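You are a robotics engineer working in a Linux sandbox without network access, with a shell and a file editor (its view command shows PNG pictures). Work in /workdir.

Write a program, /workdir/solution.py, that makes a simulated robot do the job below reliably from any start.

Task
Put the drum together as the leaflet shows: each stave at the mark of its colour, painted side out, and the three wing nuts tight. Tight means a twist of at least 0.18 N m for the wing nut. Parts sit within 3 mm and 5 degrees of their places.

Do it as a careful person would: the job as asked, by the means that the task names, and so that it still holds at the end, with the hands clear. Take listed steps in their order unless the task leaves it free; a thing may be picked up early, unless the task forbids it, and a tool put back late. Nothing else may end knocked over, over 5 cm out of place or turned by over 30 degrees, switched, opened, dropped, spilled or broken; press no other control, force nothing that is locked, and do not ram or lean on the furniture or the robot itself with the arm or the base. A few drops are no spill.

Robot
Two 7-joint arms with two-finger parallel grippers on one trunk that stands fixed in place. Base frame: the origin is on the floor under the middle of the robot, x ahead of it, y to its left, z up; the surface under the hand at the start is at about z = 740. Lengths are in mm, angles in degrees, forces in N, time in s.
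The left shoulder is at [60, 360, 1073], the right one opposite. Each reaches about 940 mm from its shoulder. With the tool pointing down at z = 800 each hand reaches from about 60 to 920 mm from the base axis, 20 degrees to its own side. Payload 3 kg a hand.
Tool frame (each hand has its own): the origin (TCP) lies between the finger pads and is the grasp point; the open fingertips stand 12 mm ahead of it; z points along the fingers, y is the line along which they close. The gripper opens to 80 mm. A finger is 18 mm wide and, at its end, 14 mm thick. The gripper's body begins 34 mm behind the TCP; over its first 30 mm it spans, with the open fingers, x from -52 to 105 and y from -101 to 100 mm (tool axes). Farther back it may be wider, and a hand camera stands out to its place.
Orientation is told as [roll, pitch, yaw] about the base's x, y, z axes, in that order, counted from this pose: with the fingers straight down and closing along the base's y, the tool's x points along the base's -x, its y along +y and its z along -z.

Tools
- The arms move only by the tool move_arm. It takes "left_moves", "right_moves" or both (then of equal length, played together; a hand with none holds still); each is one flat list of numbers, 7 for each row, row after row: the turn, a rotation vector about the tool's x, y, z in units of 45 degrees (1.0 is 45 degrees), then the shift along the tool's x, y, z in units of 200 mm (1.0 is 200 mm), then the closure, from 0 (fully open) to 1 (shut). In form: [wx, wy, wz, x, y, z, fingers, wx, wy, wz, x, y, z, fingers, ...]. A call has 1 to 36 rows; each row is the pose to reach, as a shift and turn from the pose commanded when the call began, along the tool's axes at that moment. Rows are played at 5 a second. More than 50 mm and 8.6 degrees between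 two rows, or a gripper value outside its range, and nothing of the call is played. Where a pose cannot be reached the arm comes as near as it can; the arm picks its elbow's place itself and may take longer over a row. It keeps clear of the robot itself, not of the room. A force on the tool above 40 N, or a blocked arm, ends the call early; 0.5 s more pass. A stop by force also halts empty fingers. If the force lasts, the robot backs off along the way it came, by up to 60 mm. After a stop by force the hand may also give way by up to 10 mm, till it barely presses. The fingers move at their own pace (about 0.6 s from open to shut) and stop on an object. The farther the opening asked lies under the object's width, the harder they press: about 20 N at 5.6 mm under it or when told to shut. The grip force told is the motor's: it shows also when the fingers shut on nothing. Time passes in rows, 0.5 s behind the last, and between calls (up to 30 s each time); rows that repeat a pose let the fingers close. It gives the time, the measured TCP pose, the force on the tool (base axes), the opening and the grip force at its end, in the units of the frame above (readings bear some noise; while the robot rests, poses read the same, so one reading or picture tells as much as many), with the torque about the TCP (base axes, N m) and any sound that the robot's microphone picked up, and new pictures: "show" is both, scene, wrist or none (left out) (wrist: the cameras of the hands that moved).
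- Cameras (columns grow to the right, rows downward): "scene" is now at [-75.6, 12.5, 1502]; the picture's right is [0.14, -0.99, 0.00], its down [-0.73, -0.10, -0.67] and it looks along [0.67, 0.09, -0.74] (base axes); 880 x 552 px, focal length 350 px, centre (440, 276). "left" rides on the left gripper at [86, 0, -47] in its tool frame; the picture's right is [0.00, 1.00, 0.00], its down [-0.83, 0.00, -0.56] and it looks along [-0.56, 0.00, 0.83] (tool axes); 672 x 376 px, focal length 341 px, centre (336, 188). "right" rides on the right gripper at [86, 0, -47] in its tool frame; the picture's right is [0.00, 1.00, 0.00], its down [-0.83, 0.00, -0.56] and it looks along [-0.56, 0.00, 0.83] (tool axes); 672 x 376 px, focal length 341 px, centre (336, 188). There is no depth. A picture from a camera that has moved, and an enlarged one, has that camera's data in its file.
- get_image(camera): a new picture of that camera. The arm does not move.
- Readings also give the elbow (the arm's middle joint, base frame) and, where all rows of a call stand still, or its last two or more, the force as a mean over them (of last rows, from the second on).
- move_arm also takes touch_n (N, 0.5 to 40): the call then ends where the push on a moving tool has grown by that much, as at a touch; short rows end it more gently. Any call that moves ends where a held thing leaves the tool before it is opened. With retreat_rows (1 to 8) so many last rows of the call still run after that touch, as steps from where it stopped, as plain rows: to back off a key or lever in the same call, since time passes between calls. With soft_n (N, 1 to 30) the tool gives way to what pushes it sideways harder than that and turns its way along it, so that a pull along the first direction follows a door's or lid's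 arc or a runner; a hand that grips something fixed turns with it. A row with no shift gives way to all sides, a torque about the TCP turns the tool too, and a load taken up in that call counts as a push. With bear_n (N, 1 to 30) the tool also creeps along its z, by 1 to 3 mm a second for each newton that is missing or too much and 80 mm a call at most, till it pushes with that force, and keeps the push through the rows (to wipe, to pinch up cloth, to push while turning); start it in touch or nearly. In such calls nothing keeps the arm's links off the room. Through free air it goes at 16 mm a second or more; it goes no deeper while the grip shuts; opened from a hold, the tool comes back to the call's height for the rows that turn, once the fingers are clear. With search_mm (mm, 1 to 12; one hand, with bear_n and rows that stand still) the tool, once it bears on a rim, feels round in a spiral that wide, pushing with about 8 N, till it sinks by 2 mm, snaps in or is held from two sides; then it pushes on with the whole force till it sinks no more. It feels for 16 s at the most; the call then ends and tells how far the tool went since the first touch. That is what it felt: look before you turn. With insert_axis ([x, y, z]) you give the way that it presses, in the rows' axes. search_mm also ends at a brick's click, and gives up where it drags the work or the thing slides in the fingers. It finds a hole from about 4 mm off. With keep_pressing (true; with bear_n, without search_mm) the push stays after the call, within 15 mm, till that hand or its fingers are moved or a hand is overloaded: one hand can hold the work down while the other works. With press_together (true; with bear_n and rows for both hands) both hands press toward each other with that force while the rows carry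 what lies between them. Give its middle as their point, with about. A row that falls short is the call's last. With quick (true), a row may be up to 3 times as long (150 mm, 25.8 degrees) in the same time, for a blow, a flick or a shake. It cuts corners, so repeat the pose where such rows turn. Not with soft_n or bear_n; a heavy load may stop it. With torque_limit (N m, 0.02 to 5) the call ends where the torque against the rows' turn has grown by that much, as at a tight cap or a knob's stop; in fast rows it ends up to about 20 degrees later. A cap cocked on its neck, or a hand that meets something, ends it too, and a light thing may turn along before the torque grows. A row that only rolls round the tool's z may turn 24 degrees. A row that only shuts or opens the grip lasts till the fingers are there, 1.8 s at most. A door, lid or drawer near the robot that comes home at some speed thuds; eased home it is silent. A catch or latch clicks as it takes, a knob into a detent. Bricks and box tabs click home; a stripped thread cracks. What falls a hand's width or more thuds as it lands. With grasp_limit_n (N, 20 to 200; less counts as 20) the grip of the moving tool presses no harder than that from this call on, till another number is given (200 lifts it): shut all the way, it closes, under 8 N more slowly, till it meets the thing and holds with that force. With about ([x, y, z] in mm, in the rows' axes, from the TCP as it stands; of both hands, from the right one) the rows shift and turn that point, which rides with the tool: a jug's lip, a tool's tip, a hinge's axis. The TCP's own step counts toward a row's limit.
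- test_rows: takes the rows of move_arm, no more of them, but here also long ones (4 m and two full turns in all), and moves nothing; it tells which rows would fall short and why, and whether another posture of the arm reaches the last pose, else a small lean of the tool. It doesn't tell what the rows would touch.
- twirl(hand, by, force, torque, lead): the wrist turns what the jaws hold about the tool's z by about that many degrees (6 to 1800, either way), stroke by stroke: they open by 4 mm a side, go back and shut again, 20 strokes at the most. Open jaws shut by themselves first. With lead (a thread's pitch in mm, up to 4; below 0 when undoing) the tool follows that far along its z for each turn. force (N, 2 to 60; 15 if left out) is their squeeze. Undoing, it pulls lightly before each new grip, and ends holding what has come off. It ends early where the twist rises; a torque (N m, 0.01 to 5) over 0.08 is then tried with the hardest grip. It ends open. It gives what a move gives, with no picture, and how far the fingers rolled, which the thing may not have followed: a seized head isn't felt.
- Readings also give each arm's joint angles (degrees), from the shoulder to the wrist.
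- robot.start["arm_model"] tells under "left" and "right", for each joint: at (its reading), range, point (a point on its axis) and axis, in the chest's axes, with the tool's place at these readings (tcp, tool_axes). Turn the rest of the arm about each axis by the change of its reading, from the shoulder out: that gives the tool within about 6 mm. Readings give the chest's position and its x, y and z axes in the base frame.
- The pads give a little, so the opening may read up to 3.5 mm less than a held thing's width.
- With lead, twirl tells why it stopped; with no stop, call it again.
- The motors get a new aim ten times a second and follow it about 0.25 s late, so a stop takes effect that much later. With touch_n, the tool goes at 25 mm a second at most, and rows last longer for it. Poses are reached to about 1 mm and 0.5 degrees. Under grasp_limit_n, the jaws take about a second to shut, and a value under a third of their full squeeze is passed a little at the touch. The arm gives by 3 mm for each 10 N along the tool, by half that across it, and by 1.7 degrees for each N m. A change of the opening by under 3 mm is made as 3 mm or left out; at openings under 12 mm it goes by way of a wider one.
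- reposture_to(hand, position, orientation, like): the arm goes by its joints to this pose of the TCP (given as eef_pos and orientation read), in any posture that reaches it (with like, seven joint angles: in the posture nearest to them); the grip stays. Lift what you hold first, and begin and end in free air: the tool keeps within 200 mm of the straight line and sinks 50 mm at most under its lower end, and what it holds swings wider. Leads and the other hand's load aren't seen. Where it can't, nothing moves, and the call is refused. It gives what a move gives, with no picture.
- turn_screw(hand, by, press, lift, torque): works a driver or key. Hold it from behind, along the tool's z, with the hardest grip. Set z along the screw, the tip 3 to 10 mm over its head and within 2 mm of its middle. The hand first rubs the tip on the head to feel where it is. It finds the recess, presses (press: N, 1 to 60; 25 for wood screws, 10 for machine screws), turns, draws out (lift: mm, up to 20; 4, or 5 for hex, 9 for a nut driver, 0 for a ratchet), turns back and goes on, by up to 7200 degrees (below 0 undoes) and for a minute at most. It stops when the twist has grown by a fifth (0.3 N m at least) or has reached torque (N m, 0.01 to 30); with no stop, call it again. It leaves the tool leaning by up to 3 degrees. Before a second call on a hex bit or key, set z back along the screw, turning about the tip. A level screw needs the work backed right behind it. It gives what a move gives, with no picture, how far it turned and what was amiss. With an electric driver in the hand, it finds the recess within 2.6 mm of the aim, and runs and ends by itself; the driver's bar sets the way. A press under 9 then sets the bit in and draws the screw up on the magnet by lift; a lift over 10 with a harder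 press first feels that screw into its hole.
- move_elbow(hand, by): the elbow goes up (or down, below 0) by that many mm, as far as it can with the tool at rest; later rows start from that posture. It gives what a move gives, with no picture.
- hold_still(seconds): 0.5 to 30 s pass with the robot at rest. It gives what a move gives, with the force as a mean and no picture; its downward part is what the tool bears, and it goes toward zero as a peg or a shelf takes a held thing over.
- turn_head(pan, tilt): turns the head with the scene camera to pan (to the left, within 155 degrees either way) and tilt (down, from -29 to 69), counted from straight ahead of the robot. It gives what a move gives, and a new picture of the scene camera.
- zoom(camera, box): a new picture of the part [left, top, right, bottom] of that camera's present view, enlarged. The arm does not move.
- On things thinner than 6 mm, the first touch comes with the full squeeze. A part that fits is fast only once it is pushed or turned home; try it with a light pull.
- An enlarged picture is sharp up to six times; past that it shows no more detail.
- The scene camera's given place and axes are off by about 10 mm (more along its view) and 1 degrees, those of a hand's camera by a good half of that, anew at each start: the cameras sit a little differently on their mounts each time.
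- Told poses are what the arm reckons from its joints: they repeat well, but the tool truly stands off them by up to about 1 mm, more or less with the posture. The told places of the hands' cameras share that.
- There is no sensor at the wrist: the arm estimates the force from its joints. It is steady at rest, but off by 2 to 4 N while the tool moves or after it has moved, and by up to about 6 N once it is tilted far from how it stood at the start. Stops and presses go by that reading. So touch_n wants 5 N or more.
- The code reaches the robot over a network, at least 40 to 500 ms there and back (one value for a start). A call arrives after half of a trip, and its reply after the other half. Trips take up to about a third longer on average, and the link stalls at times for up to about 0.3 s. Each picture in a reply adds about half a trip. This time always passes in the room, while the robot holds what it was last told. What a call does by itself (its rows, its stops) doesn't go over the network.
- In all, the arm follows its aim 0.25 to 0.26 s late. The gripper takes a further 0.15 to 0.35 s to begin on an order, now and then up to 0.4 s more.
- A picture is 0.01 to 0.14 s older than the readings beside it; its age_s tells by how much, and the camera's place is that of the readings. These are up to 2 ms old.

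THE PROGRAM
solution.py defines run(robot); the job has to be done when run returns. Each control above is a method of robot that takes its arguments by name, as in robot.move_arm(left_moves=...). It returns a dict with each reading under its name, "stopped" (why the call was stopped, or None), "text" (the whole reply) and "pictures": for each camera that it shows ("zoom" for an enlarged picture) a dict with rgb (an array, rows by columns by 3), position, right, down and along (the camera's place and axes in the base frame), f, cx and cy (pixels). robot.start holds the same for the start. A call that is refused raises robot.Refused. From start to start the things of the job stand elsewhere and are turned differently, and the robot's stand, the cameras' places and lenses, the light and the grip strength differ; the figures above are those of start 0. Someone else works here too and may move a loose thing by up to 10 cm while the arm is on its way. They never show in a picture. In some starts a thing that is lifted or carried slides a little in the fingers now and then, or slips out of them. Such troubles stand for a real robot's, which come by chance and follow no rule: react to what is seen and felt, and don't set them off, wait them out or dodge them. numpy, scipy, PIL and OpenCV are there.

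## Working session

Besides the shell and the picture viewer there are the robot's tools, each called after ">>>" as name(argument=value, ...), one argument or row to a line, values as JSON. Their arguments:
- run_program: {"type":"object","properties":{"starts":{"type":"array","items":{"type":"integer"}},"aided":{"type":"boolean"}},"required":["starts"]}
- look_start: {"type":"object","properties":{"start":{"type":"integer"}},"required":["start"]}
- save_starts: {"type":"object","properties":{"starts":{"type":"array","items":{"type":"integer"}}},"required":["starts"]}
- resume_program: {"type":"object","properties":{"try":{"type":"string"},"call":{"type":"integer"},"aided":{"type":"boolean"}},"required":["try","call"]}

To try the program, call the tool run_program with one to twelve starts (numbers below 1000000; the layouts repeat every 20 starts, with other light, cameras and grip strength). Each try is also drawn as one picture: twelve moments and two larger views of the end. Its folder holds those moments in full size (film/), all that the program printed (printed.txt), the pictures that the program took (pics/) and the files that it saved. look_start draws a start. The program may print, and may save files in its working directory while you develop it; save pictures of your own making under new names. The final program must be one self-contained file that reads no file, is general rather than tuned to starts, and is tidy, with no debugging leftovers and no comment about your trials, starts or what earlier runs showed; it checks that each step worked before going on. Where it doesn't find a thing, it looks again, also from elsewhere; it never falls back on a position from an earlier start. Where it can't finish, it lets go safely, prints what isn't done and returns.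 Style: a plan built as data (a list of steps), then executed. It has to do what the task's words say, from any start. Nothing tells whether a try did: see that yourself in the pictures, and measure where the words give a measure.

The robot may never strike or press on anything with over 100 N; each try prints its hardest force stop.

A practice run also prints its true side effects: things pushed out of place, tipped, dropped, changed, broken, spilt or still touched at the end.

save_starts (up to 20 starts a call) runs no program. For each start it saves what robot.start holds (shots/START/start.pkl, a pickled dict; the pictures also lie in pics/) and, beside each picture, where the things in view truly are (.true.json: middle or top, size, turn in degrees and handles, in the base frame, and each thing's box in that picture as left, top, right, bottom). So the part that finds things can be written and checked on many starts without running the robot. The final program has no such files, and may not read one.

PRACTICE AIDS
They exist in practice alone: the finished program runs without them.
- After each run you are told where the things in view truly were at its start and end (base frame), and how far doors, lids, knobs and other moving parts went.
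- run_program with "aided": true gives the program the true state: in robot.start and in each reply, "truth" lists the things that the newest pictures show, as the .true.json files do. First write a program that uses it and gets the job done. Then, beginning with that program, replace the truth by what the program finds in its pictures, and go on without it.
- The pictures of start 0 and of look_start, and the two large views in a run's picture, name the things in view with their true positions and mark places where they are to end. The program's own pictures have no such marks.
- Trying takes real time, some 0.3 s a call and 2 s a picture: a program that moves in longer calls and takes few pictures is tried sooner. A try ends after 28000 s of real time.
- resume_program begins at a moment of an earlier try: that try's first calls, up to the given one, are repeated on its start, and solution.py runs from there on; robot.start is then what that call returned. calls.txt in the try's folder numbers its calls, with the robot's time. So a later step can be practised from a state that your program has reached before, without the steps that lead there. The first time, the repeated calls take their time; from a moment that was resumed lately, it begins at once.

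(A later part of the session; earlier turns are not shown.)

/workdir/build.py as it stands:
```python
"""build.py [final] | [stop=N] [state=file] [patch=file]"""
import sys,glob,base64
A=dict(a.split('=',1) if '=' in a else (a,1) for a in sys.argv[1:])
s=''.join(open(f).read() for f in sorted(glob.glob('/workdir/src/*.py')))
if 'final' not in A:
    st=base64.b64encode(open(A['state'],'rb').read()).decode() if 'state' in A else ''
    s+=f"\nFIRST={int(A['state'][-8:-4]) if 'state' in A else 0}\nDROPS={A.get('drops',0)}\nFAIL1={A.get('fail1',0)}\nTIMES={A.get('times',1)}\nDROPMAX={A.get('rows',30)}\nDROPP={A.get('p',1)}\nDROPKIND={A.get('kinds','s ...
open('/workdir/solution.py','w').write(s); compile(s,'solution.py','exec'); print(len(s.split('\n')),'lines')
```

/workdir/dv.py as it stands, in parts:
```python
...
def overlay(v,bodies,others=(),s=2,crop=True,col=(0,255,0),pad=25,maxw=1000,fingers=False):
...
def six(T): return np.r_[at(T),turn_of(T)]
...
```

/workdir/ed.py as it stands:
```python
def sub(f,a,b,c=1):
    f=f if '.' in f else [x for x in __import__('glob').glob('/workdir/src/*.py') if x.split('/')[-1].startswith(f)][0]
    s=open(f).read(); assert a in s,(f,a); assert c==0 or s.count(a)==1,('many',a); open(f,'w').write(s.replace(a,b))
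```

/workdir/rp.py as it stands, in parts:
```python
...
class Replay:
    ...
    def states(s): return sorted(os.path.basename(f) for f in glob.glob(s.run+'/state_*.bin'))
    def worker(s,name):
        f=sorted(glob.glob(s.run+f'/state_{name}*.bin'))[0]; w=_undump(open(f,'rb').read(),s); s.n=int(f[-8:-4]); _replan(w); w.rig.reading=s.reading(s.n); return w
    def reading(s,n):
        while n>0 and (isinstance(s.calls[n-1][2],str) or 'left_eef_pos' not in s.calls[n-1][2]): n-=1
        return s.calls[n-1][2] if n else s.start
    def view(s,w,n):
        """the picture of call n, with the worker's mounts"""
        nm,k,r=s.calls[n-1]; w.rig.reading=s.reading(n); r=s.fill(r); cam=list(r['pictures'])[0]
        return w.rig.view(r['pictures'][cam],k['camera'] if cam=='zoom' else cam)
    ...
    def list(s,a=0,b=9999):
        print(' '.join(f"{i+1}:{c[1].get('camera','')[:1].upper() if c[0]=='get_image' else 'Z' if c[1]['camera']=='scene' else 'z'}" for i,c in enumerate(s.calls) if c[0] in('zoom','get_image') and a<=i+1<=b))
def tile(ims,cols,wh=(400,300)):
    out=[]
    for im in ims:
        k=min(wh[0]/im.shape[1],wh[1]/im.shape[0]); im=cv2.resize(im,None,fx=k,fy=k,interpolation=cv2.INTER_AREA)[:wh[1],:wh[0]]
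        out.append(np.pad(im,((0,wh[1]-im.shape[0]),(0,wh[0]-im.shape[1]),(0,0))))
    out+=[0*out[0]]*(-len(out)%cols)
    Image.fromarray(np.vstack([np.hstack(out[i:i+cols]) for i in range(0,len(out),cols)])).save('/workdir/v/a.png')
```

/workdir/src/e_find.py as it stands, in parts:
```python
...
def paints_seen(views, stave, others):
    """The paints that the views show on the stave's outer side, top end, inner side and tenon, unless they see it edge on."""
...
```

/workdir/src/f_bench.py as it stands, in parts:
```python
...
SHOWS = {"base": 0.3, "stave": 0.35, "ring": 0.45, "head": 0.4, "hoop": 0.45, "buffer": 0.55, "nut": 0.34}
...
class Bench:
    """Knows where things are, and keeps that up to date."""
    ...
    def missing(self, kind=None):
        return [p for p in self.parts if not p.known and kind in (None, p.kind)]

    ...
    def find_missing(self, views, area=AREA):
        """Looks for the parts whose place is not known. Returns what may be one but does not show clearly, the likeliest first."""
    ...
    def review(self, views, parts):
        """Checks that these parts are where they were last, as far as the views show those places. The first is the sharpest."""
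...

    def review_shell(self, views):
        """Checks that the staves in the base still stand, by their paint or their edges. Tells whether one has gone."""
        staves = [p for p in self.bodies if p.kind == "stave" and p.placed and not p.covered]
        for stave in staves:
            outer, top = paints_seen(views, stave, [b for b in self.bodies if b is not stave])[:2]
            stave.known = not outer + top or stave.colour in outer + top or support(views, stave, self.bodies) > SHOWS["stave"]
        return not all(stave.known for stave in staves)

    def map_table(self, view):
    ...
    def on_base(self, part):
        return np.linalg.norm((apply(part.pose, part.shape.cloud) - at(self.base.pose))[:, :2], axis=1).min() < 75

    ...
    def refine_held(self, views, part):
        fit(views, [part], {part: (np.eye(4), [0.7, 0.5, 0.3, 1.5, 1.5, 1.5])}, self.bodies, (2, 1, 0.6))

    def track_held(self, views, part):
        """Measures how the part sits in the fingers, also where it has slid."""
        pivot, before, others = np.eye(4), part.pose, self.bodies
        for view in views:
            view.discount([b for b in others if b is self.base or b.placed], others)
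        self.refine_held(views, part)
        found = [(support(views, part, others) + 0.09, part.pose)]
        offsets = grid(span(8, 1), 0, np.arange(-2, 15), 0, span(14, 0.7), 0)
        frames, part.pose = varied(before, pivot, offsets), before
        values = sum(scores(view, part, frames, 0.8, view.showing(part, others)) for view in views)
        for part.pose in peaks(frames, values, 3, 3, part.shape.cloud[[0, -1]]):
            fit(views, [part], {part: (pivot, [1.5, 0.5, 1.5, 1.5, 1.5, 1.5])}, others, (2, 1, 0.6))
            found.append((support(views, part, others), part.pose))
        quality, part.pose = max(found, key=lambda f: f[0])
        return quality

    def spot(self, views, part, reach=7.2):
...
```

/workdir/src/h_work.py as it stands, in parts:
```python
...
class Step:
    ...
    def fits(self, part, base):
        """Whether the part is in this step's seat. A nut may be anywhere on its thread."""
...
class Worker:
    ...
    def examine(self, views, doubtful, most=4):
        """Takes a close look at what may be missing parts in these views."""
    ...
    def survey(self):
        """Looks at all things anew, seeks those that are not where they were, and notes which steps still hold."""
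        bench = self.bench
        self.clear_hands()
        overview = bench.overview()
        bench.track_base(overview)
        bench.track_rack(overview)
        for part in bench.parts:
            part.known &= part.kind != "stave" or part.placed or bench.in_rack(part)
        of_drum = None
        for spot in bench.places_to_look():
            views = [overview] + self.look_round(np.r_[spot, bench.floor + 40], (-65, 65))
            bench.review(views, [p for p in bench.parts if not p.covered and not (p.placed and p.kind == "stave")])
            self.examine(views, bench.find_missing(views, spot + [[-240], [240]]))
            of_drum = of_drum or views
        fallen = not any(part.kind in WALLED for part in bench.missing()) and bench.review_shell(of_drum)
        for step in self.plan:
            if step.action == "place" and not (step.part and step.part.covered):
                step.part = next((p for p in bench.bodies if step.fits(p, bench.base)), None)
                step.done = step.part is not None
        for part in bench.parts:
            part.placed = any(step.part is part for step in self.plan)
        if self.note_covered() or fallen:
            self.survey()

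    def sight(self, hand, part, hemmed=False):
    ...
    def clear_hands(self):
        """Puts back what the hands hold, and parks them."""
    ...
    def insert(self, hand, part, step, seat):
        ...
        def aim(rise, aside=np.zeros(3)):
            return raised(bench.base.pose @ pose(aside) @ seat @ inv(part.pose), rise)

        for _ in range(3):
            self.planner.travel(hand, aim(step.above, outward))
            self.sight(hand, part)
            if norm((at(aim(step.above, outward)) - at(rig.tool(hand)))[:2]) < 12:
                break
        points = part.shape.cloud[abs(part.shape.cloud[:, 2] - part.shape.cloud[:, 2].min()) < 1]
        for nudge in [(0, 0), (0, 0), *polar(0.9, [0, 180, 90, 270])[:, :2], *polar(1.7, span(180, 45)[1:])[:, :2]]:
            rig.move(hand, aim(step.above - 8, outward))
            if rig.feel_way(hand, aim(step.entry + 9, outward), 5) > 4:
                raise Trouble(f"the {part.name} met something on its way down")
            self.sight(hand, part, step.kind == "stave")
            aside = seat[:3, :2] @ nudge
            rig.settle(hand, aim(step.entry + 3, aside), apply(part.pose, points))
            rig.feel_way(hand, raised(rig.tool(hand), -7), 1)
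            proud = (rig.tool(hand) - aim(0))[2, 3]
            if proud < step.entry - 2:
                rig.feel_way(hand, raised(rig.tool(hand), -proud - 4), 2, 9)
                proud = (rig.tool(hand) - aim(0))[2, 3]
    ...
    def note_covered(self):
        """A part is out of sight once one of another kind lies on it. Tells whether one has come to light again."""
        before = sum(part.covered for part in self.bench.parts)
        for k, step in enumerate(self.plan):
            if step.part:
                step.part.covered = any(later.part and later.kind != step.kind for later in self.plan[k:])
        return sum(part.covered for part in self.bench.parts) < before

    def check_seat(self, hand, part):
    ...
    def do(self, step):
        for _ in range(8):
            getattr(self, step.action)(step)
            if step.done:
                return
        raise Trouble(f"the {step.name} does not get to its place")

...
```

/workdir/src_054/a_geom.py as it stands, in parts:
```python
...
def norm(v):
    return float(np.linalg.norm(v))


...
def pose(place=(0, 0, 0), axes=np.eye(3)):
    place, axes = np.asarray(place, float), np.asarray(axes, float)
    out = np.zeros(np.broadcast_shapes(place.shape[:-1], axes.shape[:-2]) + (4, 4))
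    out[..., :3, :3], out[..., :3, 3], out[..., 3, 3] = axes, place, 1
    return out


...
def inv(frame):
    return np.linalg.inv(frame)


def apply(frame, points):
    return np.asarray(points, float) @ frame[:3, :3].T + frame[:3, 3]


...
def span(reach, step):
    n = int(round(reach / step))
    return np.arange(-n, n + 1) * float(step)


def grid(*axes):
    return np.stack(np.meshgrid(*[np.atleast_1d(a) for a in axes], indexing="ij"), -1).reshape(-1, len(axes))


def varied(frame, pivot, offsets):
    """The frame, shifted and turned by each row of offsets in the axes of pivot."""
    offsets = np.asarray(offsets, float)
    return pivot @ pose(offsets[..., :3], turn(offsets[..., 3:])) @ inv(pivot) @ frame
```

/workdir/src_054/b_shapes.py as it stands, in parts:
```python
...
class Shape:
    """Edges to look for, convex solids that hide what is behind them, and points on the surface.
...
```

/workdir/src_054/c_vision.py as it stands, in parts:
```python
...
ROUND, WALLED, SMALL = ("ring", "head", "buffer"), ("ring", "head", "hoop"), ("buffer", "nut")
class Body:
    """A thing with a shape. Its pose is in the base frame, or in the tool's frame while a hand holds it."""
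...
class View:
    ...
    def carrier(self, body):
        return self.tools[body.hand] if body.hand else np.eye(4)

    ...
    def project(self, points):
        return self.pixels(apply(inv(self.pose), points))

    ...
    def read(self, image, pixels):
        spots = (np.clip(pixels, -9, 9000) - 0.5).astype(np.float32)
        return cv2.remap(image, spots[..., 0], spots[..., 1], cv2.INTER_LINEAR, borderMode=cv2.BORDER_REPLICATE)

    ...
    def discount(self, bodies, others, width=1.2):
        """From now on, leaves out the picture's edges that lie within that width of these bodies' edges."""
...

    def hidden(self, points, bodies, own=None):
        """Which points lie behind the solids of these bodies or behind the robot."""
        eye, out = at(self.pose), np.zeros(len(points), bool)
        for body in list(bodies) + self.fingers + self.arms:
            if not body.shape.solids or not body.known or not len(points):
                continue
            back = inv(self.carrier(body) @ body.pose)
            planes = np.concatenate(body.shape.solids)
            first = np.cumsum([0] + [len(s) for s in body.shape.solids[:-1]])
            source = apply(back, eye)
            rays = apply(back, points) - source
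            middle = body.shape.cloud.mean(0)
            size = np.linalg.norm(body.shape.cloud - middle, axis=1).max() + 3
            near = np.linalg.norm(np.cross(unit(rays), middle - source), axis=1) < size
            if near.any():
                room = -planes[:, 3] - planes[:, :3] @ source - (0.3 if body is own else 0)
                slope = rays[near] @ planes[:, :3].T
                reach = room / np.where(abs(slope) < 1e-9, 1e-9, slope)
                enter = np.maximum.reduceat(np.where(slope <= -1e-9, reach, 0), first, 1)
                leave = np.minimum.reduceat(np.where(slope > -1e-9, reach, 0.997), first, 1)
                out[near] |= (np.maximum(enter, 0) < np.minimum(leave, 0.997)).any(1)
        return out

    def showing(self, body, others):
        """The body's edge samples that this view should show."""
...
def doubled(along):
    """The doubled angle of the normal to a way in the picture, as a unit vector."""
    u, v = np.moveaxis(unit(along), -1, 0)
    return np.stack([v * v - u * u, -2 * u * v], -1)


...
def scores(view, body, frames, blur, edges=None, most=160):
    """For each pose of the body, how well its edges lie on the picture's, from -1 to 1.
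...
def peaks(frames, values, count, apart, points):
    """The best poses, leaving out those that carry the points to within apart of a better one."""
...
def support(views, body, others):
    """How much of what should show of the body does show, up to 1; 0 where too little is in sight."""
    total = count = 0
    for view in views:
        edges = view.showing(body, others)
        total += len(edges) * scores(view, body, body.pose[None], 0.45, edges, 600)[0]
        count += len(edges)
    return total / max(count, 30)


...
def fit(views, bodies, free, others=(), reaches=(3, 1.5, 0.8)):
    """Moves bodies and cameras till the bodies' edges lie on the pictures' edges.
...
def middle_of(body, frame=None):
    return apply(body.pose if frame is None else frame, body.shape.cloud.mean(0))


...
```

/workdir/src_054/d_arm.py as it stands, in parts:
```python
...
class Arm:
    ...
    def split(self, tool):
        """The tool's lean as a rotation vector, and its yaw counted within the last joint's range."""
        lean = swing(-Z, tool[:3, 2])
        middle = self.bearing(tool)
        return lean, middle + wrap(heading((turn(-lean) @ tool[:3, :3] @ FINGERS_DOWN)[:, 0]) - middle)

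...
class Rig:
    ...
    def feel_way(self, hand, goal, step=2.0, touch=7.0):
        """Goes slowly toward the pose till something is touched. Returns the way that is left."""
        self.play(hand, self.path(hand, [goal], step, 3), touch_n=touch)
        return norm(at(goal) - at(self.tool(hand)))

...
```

```bash
cd /workdir && sed -n '/^class Trouble/,/^class Arm/p;/^class Rig/,$p' src/d_arm.py
```

```text
class Rig:
    """The robot: its readings, its moves and its pictures."""

    def __init__(self, robot):
        self.robot, self.reading = robot, robot.start
        self.arms = {hand: Arm(hand, robot.start) for hand in HANDS}
        self.mounts = {camera: Mount() for camera in HANDS + ("scene",)}
        self.closure = dict.fromkeys(HANDS, 0.0)
        self.held, self.grip = dict.fromkeys(HANDS), dict.fromkeys(HANDS, 0.0)
        self.wide = robot.start["pictures"]["scene"]

    def tool(self, hand):
        axes = Rotation.from_euler("xyz", self.reading[hand + "_orientation"], degrees=True).as_matrix()
        return pose(self.reading[hand + "_eef_pos"], axes @ FINGERS_DOWN)

    def opening(self, hand):
        return float(self.reading[hand + "_gripper_width"])

    def force(self, hand):
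        return np.array(self.reading[hand + "_contact_force"], float)

    def moment(self, hand):
        return np.array(self.reading[hand + "_moment"], float)

    def joints(self, hand):
        return np.array(self.reading[hand + "_joint angles"], float)

    def where(self, body):
        return self.tool(body.hand) @ body.pose if body.hand else body.pose

    def ask(self, control, **arguments):
        try:
            reply = getattr(self.robot, control)(**arguments)
        except self.robot.Refused as refusal:
            raise Trouble(f"{control} was refused: {refusal}") from None
        if "left_eef_pos" in reply:
            self.reading = reply
        return reply

    def play(self, hand, path, opening=None, **options):
        """Plays the poses as rows. Tells whether all of them were reached."""
        if opening is not None:
            self.closure[hand] = float(np.clip(1 - opening / 80, 0, 1))
        aim = self.tool(hand)
        while path:
            count = 1
            while count < min(36, len(path)) and norm(turn_of(inv(aim) @ path[count])) < 160:
                count += 1
            steps = [inv(aim) @ frame for frame in path[:count]]
            rows = [float(v) for s in steps for v in (*turn_of(s) / 45, *at(s) / 200, self.closure[hand])]
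            reply = self.ask("move_arm", **{hand + "_moves": rows}, **options)
            self.feel_grip(hand, reply["stopped"] or "")
            if reply["stopped"] or "out of reach" in reply["text"]:
                return False
            aim, path = path[count - 1], path[count:]
        return True

    def roll(self, hand, by, each, **options):
        """Turns the tool about its z, following a thread where it turns forward. Returns the turn and whether it was stopped."""
        start = self.tool(hand)
        angles = np.linspace(0, by, int(np.ceil(abs(by) / each)) + 1)[1:37]
        rows = [float(v) for a in angles for v in (0, 0, a / 45, 0, 0, PITCH * max(a, 0) / 360 / 200, self.closure[hand])]
        stopped = self.ask("move_arm", **{hand + "_moves": rows}, **options)["stopped"]
        self.feel_grip(hand, stopped or "")
        return by / 2 + wrap(heading((inv(start) @ self.tool(hand))[:, 0]) - by / 2), bool(stopped)

    def feel_grip(self, hand, stopped):
        part = self.held[hand]
        if part and ("left the tool" in stopped or self.opening(hand) < 0.6 * self.grip[hand]):
            self.release(hand).known = False
            raise Dropped(f"the {part.name} slipped from the fingers")

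    def take(self, hand, part):
        part.pose, part.hand = inv(self.tool(hand)) @ self.where(part), hand
        self.held[hand], self.grip[hand] = part, self.opening(hand)

    def release(self, hand):
        part = self.held[hand]
        part.pose, part.hand, self.held[hand] = self.where(part), None, None
        return part

    def path(self, hand, stops, step=35.0, turn_step=8.0):
        out = [self.tool(hand)]
        for stop in stops:
            out += self.arms[hand].between(out[-1], stop, step, turn_step)
        return out[1:]

    def move(self, hand, *stops, step=35.0, opening=None, **options):
        """Goes through the poses by straight lines, and has to arrive."""
        path = self.path(hand, stops, step)
        if not self.play(hand, path + path[-1:], opening, **options):
            raise Trouble(f"the {hand} arm fell short: {self.reading['stopped'] or 'out of reach'}")

    def feel_way(self, hand, goal, step=2.0, touch=7.0):
        """Goes slowly toward the pose till something is touched. Returns the way that is left."""
        self.play(hand, self.path(hand, [goal], step, 3), touch_n=touch)
        return norm(at(goal) - at(self.tool(hand)))

    def set_fingers(self, hand, opening):
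        self.play(hand, [self.tool(hand)] * 2, opening)
        return self.opening(hand)

    def settle(self, hand, goal, points, within=0.3, back=Z):
        """Comes up to the pose, again if need be, till the points (in the tool's frame) stand right across the way."""
        for _ in range(4):
            self.move(hand, pose(7 * back) @ goal, goal, step=7)
            miss = apply(self.tool(hand), points) - apply(goal, points)
            if np.linalg.norm(np.cross(miss, back), axis=-1).max() < within:
                break

    def view(self, picture, camera):
        fingers = [Body("fingers", fingers_shape(self.opening(hand)), np.eye(4), hand) for hand in HANDS]
        others = [hand for hand in HANDS if hand != camera]
        arms = [Body("hand", HAND, np.eye(4), hand) for hand in others]
        arms += [Body("arm", self.arms[hand].outline(self.joints(hand)), np.eye(4)) for hand in others]
        return View(picture, self.mounts[camera], {hand: self.tool(hand) for hand in HANDS}, fingers, arms)

    def look(self, hand):
        return self.view(self.ask("get_image", camera=hand)["pictures"][hand], hand)

    def look_wide(self):
        self.wide = self.ask("get_image", camera="scene")["pictures"]["scene"]
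        return self.view(self.wide, "scene")

    def swivel(self, hand):
        """How far the elbow has wandered round from its usual place."""
        return abs(self.joints(hand)[2])

    def unwind(self, hand):
        """Lifts the hand as far as it goes, and brings the arm by its joints to its usual posture, high up."""
        arm, start = self.arms[hand], self.tool(hand)
        self.play(hand, self.path(hand, [raised(start, max(1100 - start[2, 3], 0))], 20))
        way = (at(start) - arm.points[0]) * [1, 1, 0]
        goal = pose(arm.points[0] * [1, 1, 0] + unit(way) * np.clip(norm(way), 420, 600) + 1130 * Z, downward(heading(way)))
        self.ask("reposture_to", hand=hand, position=at(goal).tolist(), orientation=[0.0, 0.0, heading(way)],
                 like=arm.posture(goal).tolist())

    def turn_head(self, pan, tilt):
        self.ask("turn_head", pan=float(pan), tilt=float(tilt))

    def enlarged(self, corner, size, camera="scene"):
        bounds = [float(v) for v in (*corner, *(corner + size))]
        return self.ask("zoom", camera=camera, box=bounds)["pictures"]["zoom"]

    def look_at(self, points, camera="scene"):
        """An enlarged picture that shows the points."""
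        whole = self.look(camera) if camera in HANDS else View(self.wide, self.mounts[camera])
        pixels = whole.project(points)
        size = whole.size * np.clip(((np.ptp(pixels, axis=0) + 12) / whole.size).max(), 1 / 6, 1)
        corner = np.clip((pixels.min(0) + pixels.max(0) - size) / 2, 0, whole.size - size)
        return self.view(self.enlarged(corner, size, camera), camera)

    def look_over(self, points, factor=4):
        """The same, put together from several pictures that are each enlarged by the factor."""
        whole = View(self.wide, self.mounts["scene"])
        pixels, size = np.clip(whole.project(points), 0, whole.size), whole.size // factor
        counts = np.ceil(np.ptp(pixels, axis=0) / size).astype(int)
        corner = np.clip(np.round((pixels.min(0) + pixels.max(0) - counts * size) / 2), 0, whole.size - counts * size)
        tiles = [[self.enlarged(corner + size * [i, j], size) for i in range(counts[0])] for j in range(counts[1])]
        return self.view(dict(tiles[0][0], rgb=np.vstack([np.hstack([t["rgb"] for t in row]) for row in tiles])), "scene")
```

```bash
cd /workdir && cat > t63.py <<'E'
from rp import *
R=Replay('056_start140'); w=R.worker('99_0216'); R.list(195,222); b=w.bench
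part=w.rig.held['left']; ims=[]
for n in (207,208,211,212,218):
    v=R.view(w,n); ims.append(overlay(v,[part],b.bodies,maxw=600))
tile(ims,5,(390,600))
E
python t63.py
```

```text
199:L 201:L 207:L 208:Z 211:L 212:Z 218:L
```

View /workdir/v/a.png

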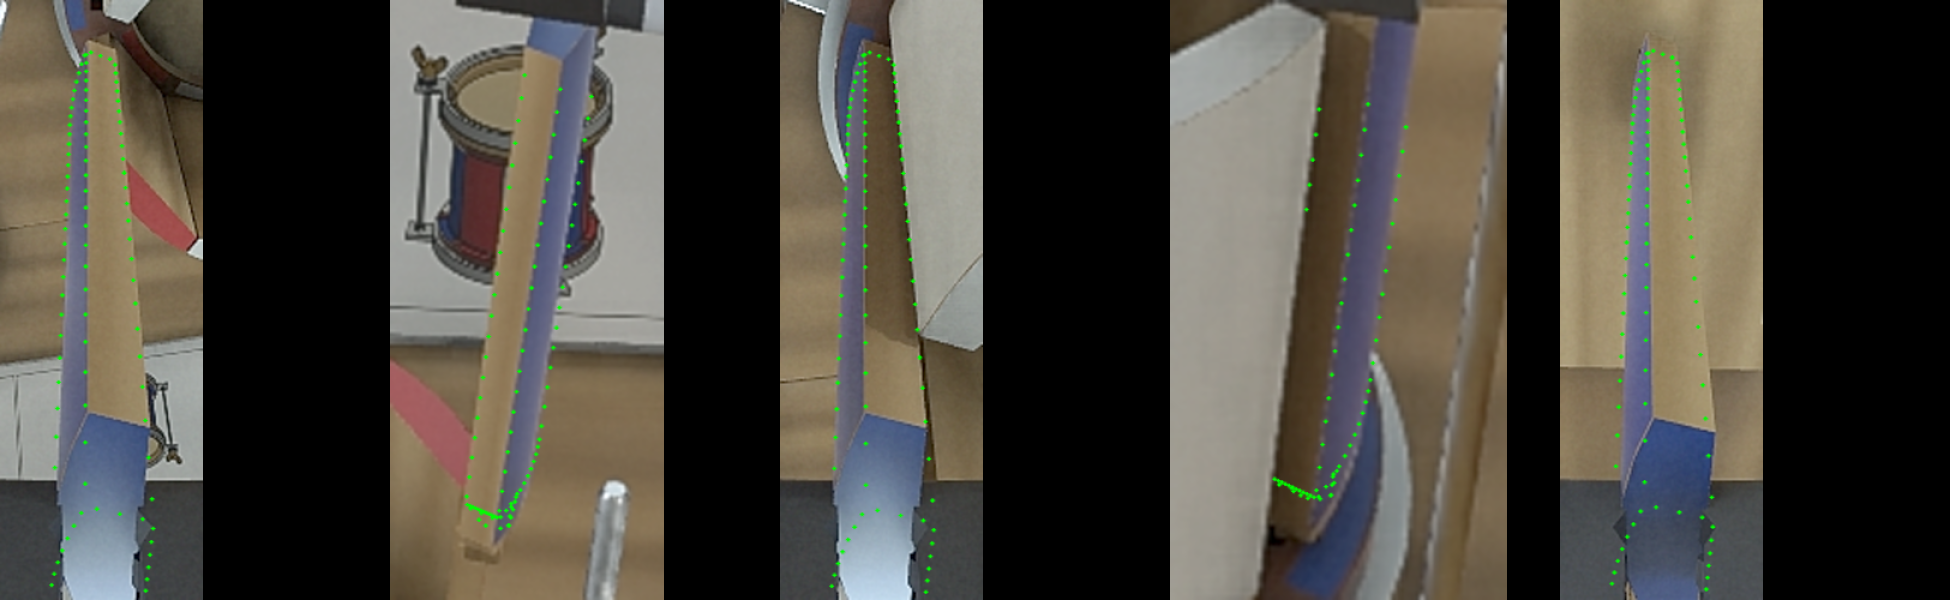

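```bash
cd /workdir && cat > t64.py <<'E'
import glob,re
n=0;k=0
for f in sorted(glob.glob('runs/05[0-6]_*/log.txt')+glob.glob('runs/04[5-9]_*/log.txt')):
    L=open(f).read().split('\n')
    for i,l in enumerate(L[:-1]):
        if "{'touch_n': 7.0}" in l and L[i+1].startswith('  track_base') and L[i-1].startswith('  #') and L[i-2].startswith('  track_held'):
            n+=1
            if 'stopped' in l: k+=1; print(f,l[:150])
print(n,k)
E
python t64.py; sed -n '/^class Shape/,/^def /p' src/b_shapes.py; grep -n "^STAVE\b" -B16 src/b_shapes.py | head -50
```

```text
runs/056_start140/log.txt   # 210 l 25 {'touch_n': 7.0} t 393.2 [619.8, -64.4, 904.3] [-0.5, -0.9, -9.6] F [0.9, 2.3, 2.2] M [-0.03, 0.0, -0.14] w 9.6 43.6 ["stopped in row 25 
423 1
class Shape:
    """Edges to look for, convex solids that hide what is behind them, and points on the surface.

    An edge sample holds its point, its direction and the normals of the two faces that meet there.
    A smooth one shows only as an outline.
    """

    def __init__(self, edges=(), smooth=(), solids=(), cloud=()):
        self.edges = np.reshape(edges, (-1, 4, 3))
        self.smooth = np.array(smooth, bool)
        self.solids = list(solids)
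        self.cloud = np.reshape(cloud, (-1, 3))

    def __add__(self, other):
        return Shape(np.concatenate([self.edges, other.edges]), np.concatenate([self.smooth, other.smooth]),
                     self.solids + other.solids, np.concatenate([self.cloud, other.cloud]))

    def moved(self, frame):
        edges = self.edges @ frame[:3, :3].T
        edges[:, 0] += at(frame)
        return Shape(edges, self.smooth, [s @ inv(frame) for s in self.solids], apply(frame, self.cloud))

    def around(self, count):
        return sum((self.moved(spin(Z, 360 * k / count)) for k in range(count)), Shape())

    def where(self, test):
        keep = test(*self.edges[:, 0].T)
        return Shape(self.edges[keep], self.smooth[keep], self.solids, self.cloud)

    def unseen(self):
        return Shape(solids=self.solids, cloud=self.cloud)


def line(a, b, first, second, step, smooth=False):
```

```bash
cd /workdir && cat > t65.py <<'E'
from rp import *
import rp,sys,io,contextlib
G=rp.__dict__
old=Bench.track_held
def crosswise(part):
    keep=abs(part.shape.edges[:,1]@part.pose[2,:3])<0.7
    return Shape(part.shape.edges[keep],part.shape.smooth[keep],part.shape.solids,part.shape.cloud)
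def new(self,views,part):
    pivot, before, others = np.eye(4), part.pose, [b for b in self.bodies if b is not part]
    ends=crosswise(part)
    for view in views: view.discount([b for b in others if b is self.base or b.placed], self.bodies)
    def q(): return support(views,part,others),support(views,Body(part.kind,ends,part.pose,part.hand),others)
    self.refine_held(views, part)
    found = [(q(), part.pose)]
    offsets = grid(span(8, 1), 0, np.arange(-2, 15), 0, span(14, 0.7), 0)
    frames, part.pose = varied(before, pivot, offsets), before
    e=Body(part.kind,ends,before,part.hand)
    values = sum(scores(view, b, frames, 0.8, view.showing(b, others)) for view in views for b in (part,e))
    for part.pose in peaks(frames, values, 3, 3, part.shape.cloud[[0, -1]]):
        fit(views, [part], {part: (pivot, [1.5, 0.5, 1.5, 1.5, 1.5, 1.5])}, others, (2, 1, 0.6))
        found.append((q(), part.pose))
    part.pose=before
    return found
def both(self,views,part):
    before=part.pose
    found=new(self,views,part); r=old(self,views,part)
    best=max(found[1:],key=lambda f:sum(f[0]))
    d=lambda a,b: np.linalg.norm(apply(a,part.shape.cloud[::20])-apply(b,part.shape.cloud[::20]),axis=1).max()
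    if d(best[1],found[0][1])>2 or d(part.pose,found[0][1])>2:
        print(RUN,R.n,part.kind,len(views),'still',np.round(found[0][0],2),'best',np.round(best[0],2),six(best[1]@inv(before)).round(1),'old',six(part.pose@inv(before)).round(1),file=sys.stderr)
    N[0]+=1
    return r
Bench.track_held=both; N=[0]
G['_LOG']=open(os.devnull,'w')
for RUN in sys.argv[1:]:
    R=Replay(RUN)
    for st in R.states():
        if int(st[6:8])>=18: continue
        w=R.worker(st[6:-4])
        try: w.do(w.plan[int(st[6:8])])
        except (End,Trouble) as e: pass
print(N)
E
(timeout 560 python t65.py 056_start140 052_start141 052_start142 052_start144 > o1.txt 2>&1 &  timeout 560 python t65.py 052_start140 052_start145 052_start147 056_start137 > o2.txt 2>&1; wait); cat o1.txt o2.txt | cut -c1-200 | head -70
```

```text
056_start140 96 stave 2 still [0.54 0.15] best [0.69 0.55] [ 1.6  0.7 12.1  0.5  0.5  0.7] old [ 2.1  0.7 11.3  0.5 -0.4  0.7]
056_start140 164 stave 2 still [0.52 0.37] best [0.65 0.46] [-4.2  0.6 -0.1 -0.1  2.4 -0.3] old [-4.3  0.6 -0.1 -0.1  2.5 -0.3]
056_start140 208 stave 2 still [0.53 0.18] best [0.65 0.59] [ 1.6 -0.1 10.6 -0.8 -0.1 -0.3] old [ 0.5 -0.2 -0.1 -0.8  0.8 -0.1]
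056_start140 243 stave 2 still [0.61 0.44] best [0.66 0.59] [-1.  -0.8 -0.3  0.1 -1.7  0.3] old [-0.2 -0.7 -0.   0.2  0.2 -0.2]
056_start140 256 stave 2 still [0.62 0.51] best [0.67 0.63] [ 0.5 -0.4 -0.8 -0.1 -1.8 -0. ] old [ 0.3 -0.3  0.1  0.   0.1 -0.3]
056_start140 399 head 2 still [0.22 0.22] best [0.3 0.3] [ 0.8  0.3 -0.3 -1.  -4.1 -0.1] old [-0.1  0.5  1.4  1.   0.6 -1.4]
056_start140 402 head 1 still [0.3  0.31] best [0.42 0.43] [ 1.1 -0.5  3.1 -0.5  0.5  0.3] old [ 1.  -0.4  4.5 -0.2  1.2  0.2]
056_start140 413 head 2 still [0.33 0.32] best [0.52 0.52] [-6.4  1.6  1.4  5.3  5.8  0.3] old [-6.8  1.6  0.8  4.2  4.6 -0.3]
056_start140 417 head 2 still [0.48 0.49] best [0.46 0.49] [0.7 0.4 1.4 0.4 1.3 0.4] old [ 0.1  0.   0.2  0.3  0.5 -0.3]
052_start141 99 stave 2 still [0.69 0.57] best [0.59 0.44] [-3.5 -0.6  4.8  0.1  5.5 -0.6] old [-0.  -0.8  0.1 -0.1  0.5 -0.4]
052_start141 190 stave 2 still [0.68 0.59] best [0.66 0.64] [ 2.6 -0.4 -2.2 -0.2 -0.7 -0.6] old [ 0.7 -0.4 -0.5 -0.3  0.3 -0.2]
052_start141 203 stave 2 still [0.69 0.59] best [0.68 0.63] [ 2.1 -0.1 -1.6 -0.1 -0.5 -1. ] old [ 0.6 -0.1 -0.1 -0.1  0.3 -0.5]
052_start141 291 head 2 still [0.43 0.43] best [0.47 0.47] [-0.9  1.2 -1.4 -0.1  0.3 -1.3] old [-0.   0.1  1.  -0.9 -0.3 -0.2]
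052_start141 295 head 2 still [0.42 0.42] best [0.4 0.4] [-3.8  0.9  3.9 -0.2  1.1 -0.6] old [-0.1  0.2  0.6 -0.   0.1  0.3]
052_start142 114 stave 2 still [0.69 0.53] best [0.69 0.57] [-3.3 -1.4 -0.7 -0.4  1.   0.7] old [ 0.1 -1.2  0.  -0.4 -0.6  0.7]
052_start142 134 stave 2 still [0.6  0.44] best [0.65 0.57] [ 0.2 -0.3 -1.7 -0.2  0.1  0.1] old [ 0.6 -0.3  0.3 -0.2 -0.4 -0.1]
052_start142 296 head 2 still [0.42 0.41] best [0.45 0.45] [-1.5  0.8 -0.7  0.   0.3 -0.3] old [-0.1  0.2  0.9 -0.7 -0.7  0.4]
052_start142 300 head 2 still [0.39 0.39] best [0.43 0.43] [-1.6  0.7 -1.3  0.6  1.  -0.6] old [-0.1  0.1  0.5 -0.1  0.2  0.3]
052_start144 54 stave 2 still [0.56 0.54] best [0.57 0.59] [ 2.1 -0.3 -1.7 -0.2 -0.7 -0.2] old [ 0.3 -0.3 -0.2 -0.1 -0.1 -0.1]
052_start144 98 stave 2 still [0.63 0.49] best [0.55 0.59] [ 2.3  0.1 -2.5 -0.2 -2.2 -0.2] old [-0.3  0.2  0.  -0.2 -0.2  0. ]
[75]
052_start140 126 stave 2 still [0.66 0.49] best [0.69 0.51] [ 1.4  0.  -0.4  0.   0.9  0.2] old [ 0.3  0.  -0.1  0.  -0.1  0.5]
052_start140 273 ring 2 still [0.56 0.57] best [0.66 0.66] [-1.   0.5  3.2 -0.4  0.3 -0. ] old [-1.   0.5  3.2 -0.4  0.3 -0. ]
052_start140 319 hoop 2 still [0.79 0.8 ] best [0.83 0.83] [ 0.8  0.8  0.2  0.8 -0.2  1.4] old [-0.2  0.6  0.3  0.5  0.2  0.5]
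052_start145 158 stave 2 still [0.54 0.51] best [0.56 0.5 ] [-1.3  0.2  1.4  0.2 -0.9 -0.3] old [-0.   0.2  0.2  0.2 -0.5 -0.3]
052_start145 381 stave 2 still [0.65 0.47] best [0.73 0.64] [ 0.9  0.6 -1.1  0.8 -1.6 -0.5] old [ 0.2  0.7  0.2  0.9  0.  -0.7]
052_start145 408 ring 2 still [0.68 0.67] best [0.68 0.67] [ 3.2  0.3 -1.  -0.4  0.6  1.2] old [ 0.1  0.3 -0.9 -0.5  0.7 -1.4]
052_start145 427 head 2 still [0.46 0.46] best [0.45 0.44] [ 0.9  1.2  0.9 -0.3  1.2 -0.2] old [ 0.2  1.1 -0.  -0.2  0.1 -0.7]
052_start145 665 nut 1 still [-0.1  -0.02] best [0.07 0.18] [ -7.6  -0.   -2.5   0.3 -14.1  -0.4] old [ -7.6  -0.   -2.5   0.3 -14.1  -0.4]
052_start147 109 stave 2 still [0.62 0.47] best [0.7  0.61] [ 1.4  0.5 -1.1 -0.1  0.9 -0.4] old [-0.   0.6 -0.5 -0.   0.3 -0.1]
052_start147 119 stave 2 still [0.64 0.53] best [0.69 0.64] [-6.8  0.4 -0.7  0.2  4.  -0.4] old [-1.   0.3 -0.3  0.1  0.8 -0.9]
052_start147 129 stave 2 still [0.67 0.56] best [0.71 0.7 ] [-4.9  0.2 -0.6  0.1  3.2  0.3] old [-0.7  0.1 -0.3  0.   1.  -0. ]
052_start147 142 stave 2 still [0.67 0.57] best [0.67 0.61] [-3.6  0.5  0.2  0.1  1.7 -0.2] old [-0.   0.5 -0.   0.  -0.3 -0.5]
052_start147 164 stave 2 still [0.5  0.14] best [0.66 0.53] [ 1.5 -0.6  7.3 -0.2 -0.9 -0.2] old [ 1.4 -0.8  5.5 -0.2 -0.6  0.1]
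052_start147 262 stave 2 still [0.63 0.59] best [0.65 0.59] [ 4.2 -0.3 -2.2  0.1 -0.6 -0.5] old [ 1.4 -0.1 -0.2  0.2 -0.1 -0.2]
052_start147 275 stave 2 still [0.6  0.51] best [0.64 0.57] [ 3.   0.3 -2.4 -0.2 -1.4 -0.8] old [ 0.5  0.4 -0.4 -0.2 -0.5 -0.5]
056_start137 104 stave 2 still [0.7 0.6] best [0.69 0.55] [-0.1  0.4  0.7  0.3 -0.6  0.9] old [0.7 0.4 0.3 0.3 0.1 1.1]
056_start137 254 stave 2 still [0.65 0.55] best [0.7  0.62] [ 2.8  0.2 -2.2 -0.1 -1.   0.2] old [ 1.   0.1 -0.5 -0.2 -0.4  0.1]
056_start137 499 head 2 still [0.66 0.68] best [0.7  0.71] [ 1.1  0.6  0.2 -0.3 -1.2  0.1] old [ 0.1  0.4  0.6 -0.7 -0.4  0.8]
056_start137 502 head 1 still [0.38 0.37] best [0.52 0.53] [ 1.1 -0.6 -1.3  0.7  0.8 -0.2] old [ 1.1 -0.6 -1.3  0.7  0.8 -0.2]
056_start137 504 head 1 still [0.53 0.53] best [0.58 0.58] [-0.9  0.7  1.5  0.8  1.   0.2] old [-0.   0.   0.1  0.1 -0.   0.1]
056_start137 516 head 2 still [0.4  0.39] best [0.53 0.52] [-1.1  1.5 -0.8 -0.   1.7  0.1] old [-1.1  1.5 -0.8 -0.   1.7  0.1]
[87]
```

```bash
cd /workdir && cat > e1.py <<'E'
from ed import sub
sub('b_', '''    def where(self, test):
        keep = test(*self.edges[:, 0].T)
        return Shape(self.edges[keep], self.smooth[keep], self.solids, self.cloud)
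''', '''    def only(self, keep):
        return Shape(self.edges[keep], self.smooth[keep], self.solids, self.cloud)

    def where(self, test):
        return self.only(test(*self.edges[:, 0].T))
''')
sub('f_', '''        """Measures how the part sits in the fingers, also where it has slid."""
        pivot, before, others = np.eye(4), part.pose, self.bodies
        for view in views:
            view.discount([b for b in others if b is self.base or b.placed], others)
        self.refine_held(views, part)
        found = [(support(views, part, others) + 0.09, part.pose)]
        offsets = grid(span(8, 1), 0, np.arange(-2, 15), 0, span(14, 0.7), 0)
        frames, part.pose = varied(before, pivot, offsets), before
        values = sum(scores(view, part, frames, 0.8, view.showing(part, others)) for view in views)
        for part.pose in peaks(frames, values, 3, 3, part.shape.cloud[[0, -1]]):
            fit(views, [part], {part: (pivot, [1.5, 0.5, 1.5, 1.5, 1.5, 1.5])}, others, (2, 1, 0.6))
            found.append((support(views, part, others), part.pose))
        quality, part.pose = max(found, key=lambda f: f[0])
        return quality
''', '''        """Measures how the part sits in the fingers. A slide along them shows only in the edges that run across."""
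        pivot, before, others = np.eye(4), part.pose, [b for b in self.bodies if b is not part]
        ends = Body(part.kind, part.shape.only(abs(part.shape.edges[:, 1] @ before[2, :3]) < 0.7), before, part.hand)

        def rated(benefit=0.0):
            ends.pose = part.pose
            return min(support(views, part, others), support(views, ends, others) + 0.2) + benefit, part.pose

        for view in views:
            view.discount([b for b in others if b is self.base or b.placed], self.bodies)
        frames = varied(before, pivot, grid(span(8, 1), 0, np.arange(-2, 15), 0, span(14, 0.7), 0))
        values = sum(scores(view, body, frames, 0.8, view.showing(body, others)) for view in views for body in (part, ends))
        self.refine_held(views, part)
        found = [rated(0.09)]
        for part.pose in peaks(frames, values, 3, 3, part.shape.cloud[[0, -1]]):
            fit(views, [part], {part: (pivot, [1.5, 0.5, 1.5, 1.5, 1.5, 1.5])}, others, (2, 1, 0.6))
            found.append(rated())
        quality, part.pose = max(found, key=lambda f: f[0])
        return quality
''')
sub('h_', '''            if rig.feel_way(hand, aim(step.entry + 9, outward), 5) > 4:
''', '''            if rig.feel_way(hand, aim(step.entry + 9, outward), 5) > 4 or rig.reading["stopped"]:
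''')
sub('h_', '''            bench.review(views, [p for p in bench.parts if not p.covered and not (p.placed and p.kind == "stave")])
            self.examine(views, bench.find_missing(views, spot + [[-240], [240]]))
            of_drum = of_drum or views
        fallen = not any(part.kind in WALLED for part in bench.missing()) and bench.review_shell(of_drum)
        for step in self.plan:
            if step.action == "place" and not (step.part and step.part.covered):
                step.part = next((p for p in bench.bodies if step.fits(p, bench.base)), None)
                step.done = step.part is not None
        for part in bench.parts:
            part.placed = any(step.part is part for step in self.plan)
        if self.note_covered() or fallen:
            self.survey()
''', '''            bench.review(views, [p for p in bench.parts if not p.placed])
            self.examine(views, bench.find_missing(views, spot + [[-240], [240]]))
            of_drum = of_drum or views
        self.take_score()
        if bench.review_drum(of_drum):
            self.take_score()
            self.survey()

    def take_score(self):
        """Notes which parts are in their seats, and so which steps are done."""
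        bench = self.bench
        for step in self.plan:
            if step.action == "place" and not (step.part and step.part.covered):
                step.part = next((p for p in bench.bodies if step.fits(p, bench.base)), None)
                step.done = step.part is not None
        for part in bench.parts:
            part.placed = any(step.part is part for step in self.plan)
        self.note_covered()
''')
sub('h_', '''        """A part is out of sight once one of another kind lies on it. Tells whether one has come to light again."""
        before = sum(part.covered for part in self.bench.parts)
        for k, step in enumerate(self.plan):
            if step.part:
                step.part.covered = any(later.part and later.kind != step.kind for later in self.plan[k:])
        return sum(part.covered for part in self.bench.parts) < before
''', '''        """A part is out of sight once one of another kind lies on it."""
        for k, step in enumerate(self.plan):
            if step.part:
                step.part.covered = any(later.part and later.kind != step.kind for later in self.plan[k:])
''')
sub('f_', '''    def review_shell(self, views):
        """Checks that the staves in the base still stand, by their paint or their edges. Tells whether one has gone."""
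        staves = [p for p in self.bodies if p.kind == "stave" and p.placed and not p.covered]
        for stave in staves:
            outer, top = paints_seen(views, stave, [b for b in self.bodies if b is not stave])[:2]
            stave.known = not outer + top or stave.colour in outer + top or support(views, stave, self.bodies) > SHOWS["stave"]
        return not all(stave.known for stave in staves)
''', '''    def review_drum(self, views):
        """Checks the uppermost parts on the base, unless something large may lie on them. Tells whether one has left its seat."""
        if any(p.kind in WALLED and not p.placed and (not p.known or self.on_base(p)) for p in self.parts):
            return False
        seats = {p: Body(p.kind, p.shape, p.pose) for p in self.parts if p.placed and not p.covered}
        self.review(views, [p for p in seats if p.kind != "stave"])
        for stave in (p for p in seats if p.kind == "stave"):
            outer, top = paints_seen(views, stave, [b for b in self.bodies if b is not stave])[:2]
            stave.known = not outer + top or stave.colour in outer + top or support(views, stave, self.bodies) > SHOWS["stave"]
        return any(not p.known or norm(middle_of(p) - middle_of(seat)) > 2 for p, seat in seats.items())
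''')
sub('c_', '''        total += len(edges) * scores(view, body, body.pose[None], 0.45, edges, 600)[0]
        count += len(edges)
''', '''        total += len(edges) * scores(view, body, body.pose[None], 0.45, edges, 600)[0]
        count += len(edges) - 0.8 * view.discounted(body, edges).sum()
''')
sub('c_', '''    def hidden(self, points''', '''    def discounted(self, body, edges):
        """Which of the body's edge samples run along edges that are left out."""
        if self.explained is None:
            return np.zeros(len(edges), bool)
        first, last = (self.project(apply(self.carrier(body) @ body.pose, edges[:, 0] + by * edges[:, 1])) for by in (0, 1))
        columns, rows = np.clip(first, 0, self.size - 1).astype(int).T
        return (self.explained[rows, columns] * doubled(last - first)).sum(1) > 60

    def hidden(self, points''')
E
python e1.py; sed -i "s/^_wrap(Bench,'review_shell'.*/_wrap(Bench,'review_drum',lambda s,r,p,v:(r,[(b.name[:6],b.known,round(support(v,b,s.bodies),2)) for b in s.parts if b.placed and not b.covered]))/" hooks.py; python build.py; head -30 t50.py; head -30 t52.py
```

```text
2758 lines
from rp import *
import rp,time,sys
D=pickle.load(open('ds.pkl','rb'))
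TR={(r,s):[apply(pose(i[:3],turn(i[3:])),STAVE.cloud.mean(0)) for i in ids] for r,s,ids in D}
TR['051_start2',71]=[np.array([757,262,815.])]; TR['051_start4',404]=[np.array([547,-1,765.])]; TR['051_start5',91]+=[np.array([699,120,774.])]; TR['051_start5',684]=[np.array([488,78,745.]),np.array([703,119,767.])]
def case(run,st):
    R=Replay(run); w=R.worker('99_%04d'%st); b=w.bench; rp._LOG=open('/dev/null','w')
    n=next(i+1 for i in range(st,len(R.calls)) if R.calls[i][0]=='zoom'); ov=R.mosaic(w,n); b.track_base(ov)
    plain=[i+1 for i in range(n,len(R.calls)-1) if R.calls[i][0]=='get_image' and R.calls[i+1][0]!='zoom'][:2]
    zs=[]
    for i in range(n,len(R.calls)):
        if R.calls[i][0]=='zoom' and R.calls[i][1]['camera']!='scene': zs.append(i+1)
        if R.calls[i][0]=='zoom' and R.calls[i][1]['camera']=='scene' and i>n+12: break
    views=[ov]+[R.view(w,c) for c in plain]
    b.review(views,[p for p in b.parts if p.known and not p.covered])
    return R,w,b,views,zs
def clusters(r,st,k=3):
    out=[]
    for q,f in r:
        m=middle_of(st,f)
        if all(norm(m-o[1])>18 for o in out): out.append((q,m,f))
    return out[:k]
if __name__=='__main__':
  for run,s,_ in D[int(sys.argv[1])::2]:
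    R,w,b,views,zs=case(run,s); st=b.missing('stave')[0]; t=time.time()
    r=b.sightings(views,st,b.floor,at(b.base.pose)[:2]+[[-240],[260]])
    print(run[9:],s,len(b.missing()),'%.0fs'%(time.time()-t),[(round(q,2),'T' if any(norm(m-x)<6 for x in TR[run,s]) else 't' if any(norm(m-x)<20 for x in TR[run,s]) else m.round().astype(int).tolist()) for q,m,f in clusters(r,st)],flush=True)
from t50 import *
for run,s,_ in D[int(sys.argv[1])::2]:
    R,w,b,views,zs=case(run,s); st=b.missing('stave')[0]
    groups=[]
    for z in zs:
        if groups and z-groups[-1][-1]<=3 and len(groups[-1])<3 and norm(R.view(w,z).on_level(np.array([336,188.]),770)-R.view(w,groups[-1][-1]).on_level(np.array([336,188.]),770))<90: groups[-1].append(z)
        else: groups.append([z])
    for g in groups[:2]:
        close=[R.view(w,z) for z in g]; c=np.mean([v.on_level(v.size/2,775) for v in close],0)
        m=min(TR[run,s],key=lambda x:norm((x-c)[:2])); true=norm((m-c)[:2])<80; m=m if true else c; t=time.time()
        r=b.sightings(close+views,st,b.floor,m[:2]+[[-91],[91]]); 
        print(run[9:],s,len(g),true,'%.0fs'%(time.time()-t),[(round(q,2),'T' if any(norm(m-x)<6 for x in TR[run,s]) else 't' if any(norm(m-x)<20 for x in TR[run,s]) else m.round().astype(int).tolist()) for q,m,f in clusters(r,st,2)],flush=True)
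```

```bash
cd /workdir && cat > e1.py <<'E'
from ed import sub
sub('h_', '''        """Looks at all things anew, seeks those that are not where they were, and notes which steps still hold."""
        bench = self.bench
        self.clear_hands()
        overview = bench.overview()
''', '''        """Looks at all things anew, seeks those that are not where they were, and notes which steps still hold."""
        for _ in range(3):
            self.clear_hands()
            views = self.find_loose()
            self.take_score()
            if not self.bench.review_drum(views):
                return
            self.take_score()

    def find_loose(self):
        """Finds the base, the rack and all loose parts again. Returns the views of the drum."""
        bench = self.bench
        overview = bench.overview()
''')
sub('h_', '''        self.take_score()
        if bench.review_drum(of_drum):
            self.take_score()
            self.survey()
''', '''        return of_drum
''')
E
python e1.py; python build.py; (timeout 570 python t50.py 0 > o1.txt 2>&1 & timeout 570 python t50.py 1 > o2.txt 2>&1; wait); cat o1.txt o2.txt | cut -c1-170
```

```text
2764 lines
0 31 1 10s [(0.64, 'T'), (0.35, [835, -220, 775]), (0.25, [824, -202, 780])]
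0 166 1 12s [(0.61, 'T'), (0.2, [830, -210, 775]), (0.18, [834, 148, 825])]
0 305 1 10s [(0.53, 'T'), (0.38, [820, -201, 783]), (0.35, [832, -215, 777])]
1 65 1 12s [(0.63, 'T'), (0.3, [752, -128, 773]), (0.25, [746, -153, 783])]
2 36 1 9s [(0.68, 'T'), (0.25, [770, -178, 806]), (0.18, [635, -75, 822])]
2 173 2 11s [(0.6, 'T'), (0.57, [755, 261, 817]), (0.25, [763, 139, 915])]
3 33 1 11s [(0.45, 't'), (0.2, [859, -51, 756]), (0.2, [857, -15, 756])]
3 250 1 10s [(0.51, 't'), (0.22, [749, 9, 841]), (0.21, 't')]
4 33 1 12s [(0.54, 'T'), (0.47, [666, 269, 817]), (0.21, [540, 323, 748])]
4 221 1 11s [(0.54, 'T'), (0.19, [666, 269, 839]), (0.19, [836, -69, 752])]
4 505 2 12s [(0.57, 'T'), (0.47, 'T'), (0.31, 't')]
5 91 2 10s [(0.38, 'T'), (0.34, [907, -218, 813]), (0.27, [876, -212, 805])]
0 58 1 10s [(0.59, 'T'), (0.29, [831, -210, 774]), (0.2, 't')]
0 231 1 10s [(0.49, 'T'), (0.23, [377, 142, 746]), (0.22, [804, -191, 775])]
1 36 1 11s [(0.71, 'T'), (0.24, [729, -165, 792]), (0.22, [675, 34, 831])]
1 121 1 11s [(0.65, 'T'), (0.28, [740, -97, 786]), (0.25, [741, -154, 786])]
2 71 1 9s [(0.44, 't'), (0.43, [660, 336, 824]), (0.23, [831, -178, 763])]
2 396 1 11s [(0.57, 'T'), (0.19, [831, -178, 762]), (0.13, [664, -61, 900])]
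3 175 1 10s [(0.48, 'T'), (0.14, [862, -49, 757]), (0.13, [733, 183, 833])]
3 373 1 12s [(0.58, 'T'), (0.3, [608, 112, 761]), (0.3, [602, 132, 749])]
4 124 1 12s [(0.6, 'T'), (0.45, [666, 269, 817]), (0.23, [820, 179, 755])]
4 404 1 12s [(0.49, 'T'), (0.25, [666, 284, 782]), (0.19, [673, 257, 792])]
5 32 1 11s [(0.57, 'T'), (0.31, [873, -213, 810]), (0.26, [900, -211, 808])]
5 684 2 13s [(0.67, 'T'), (0.62, 'T'), (0.38, [908, -218, 813])]
```

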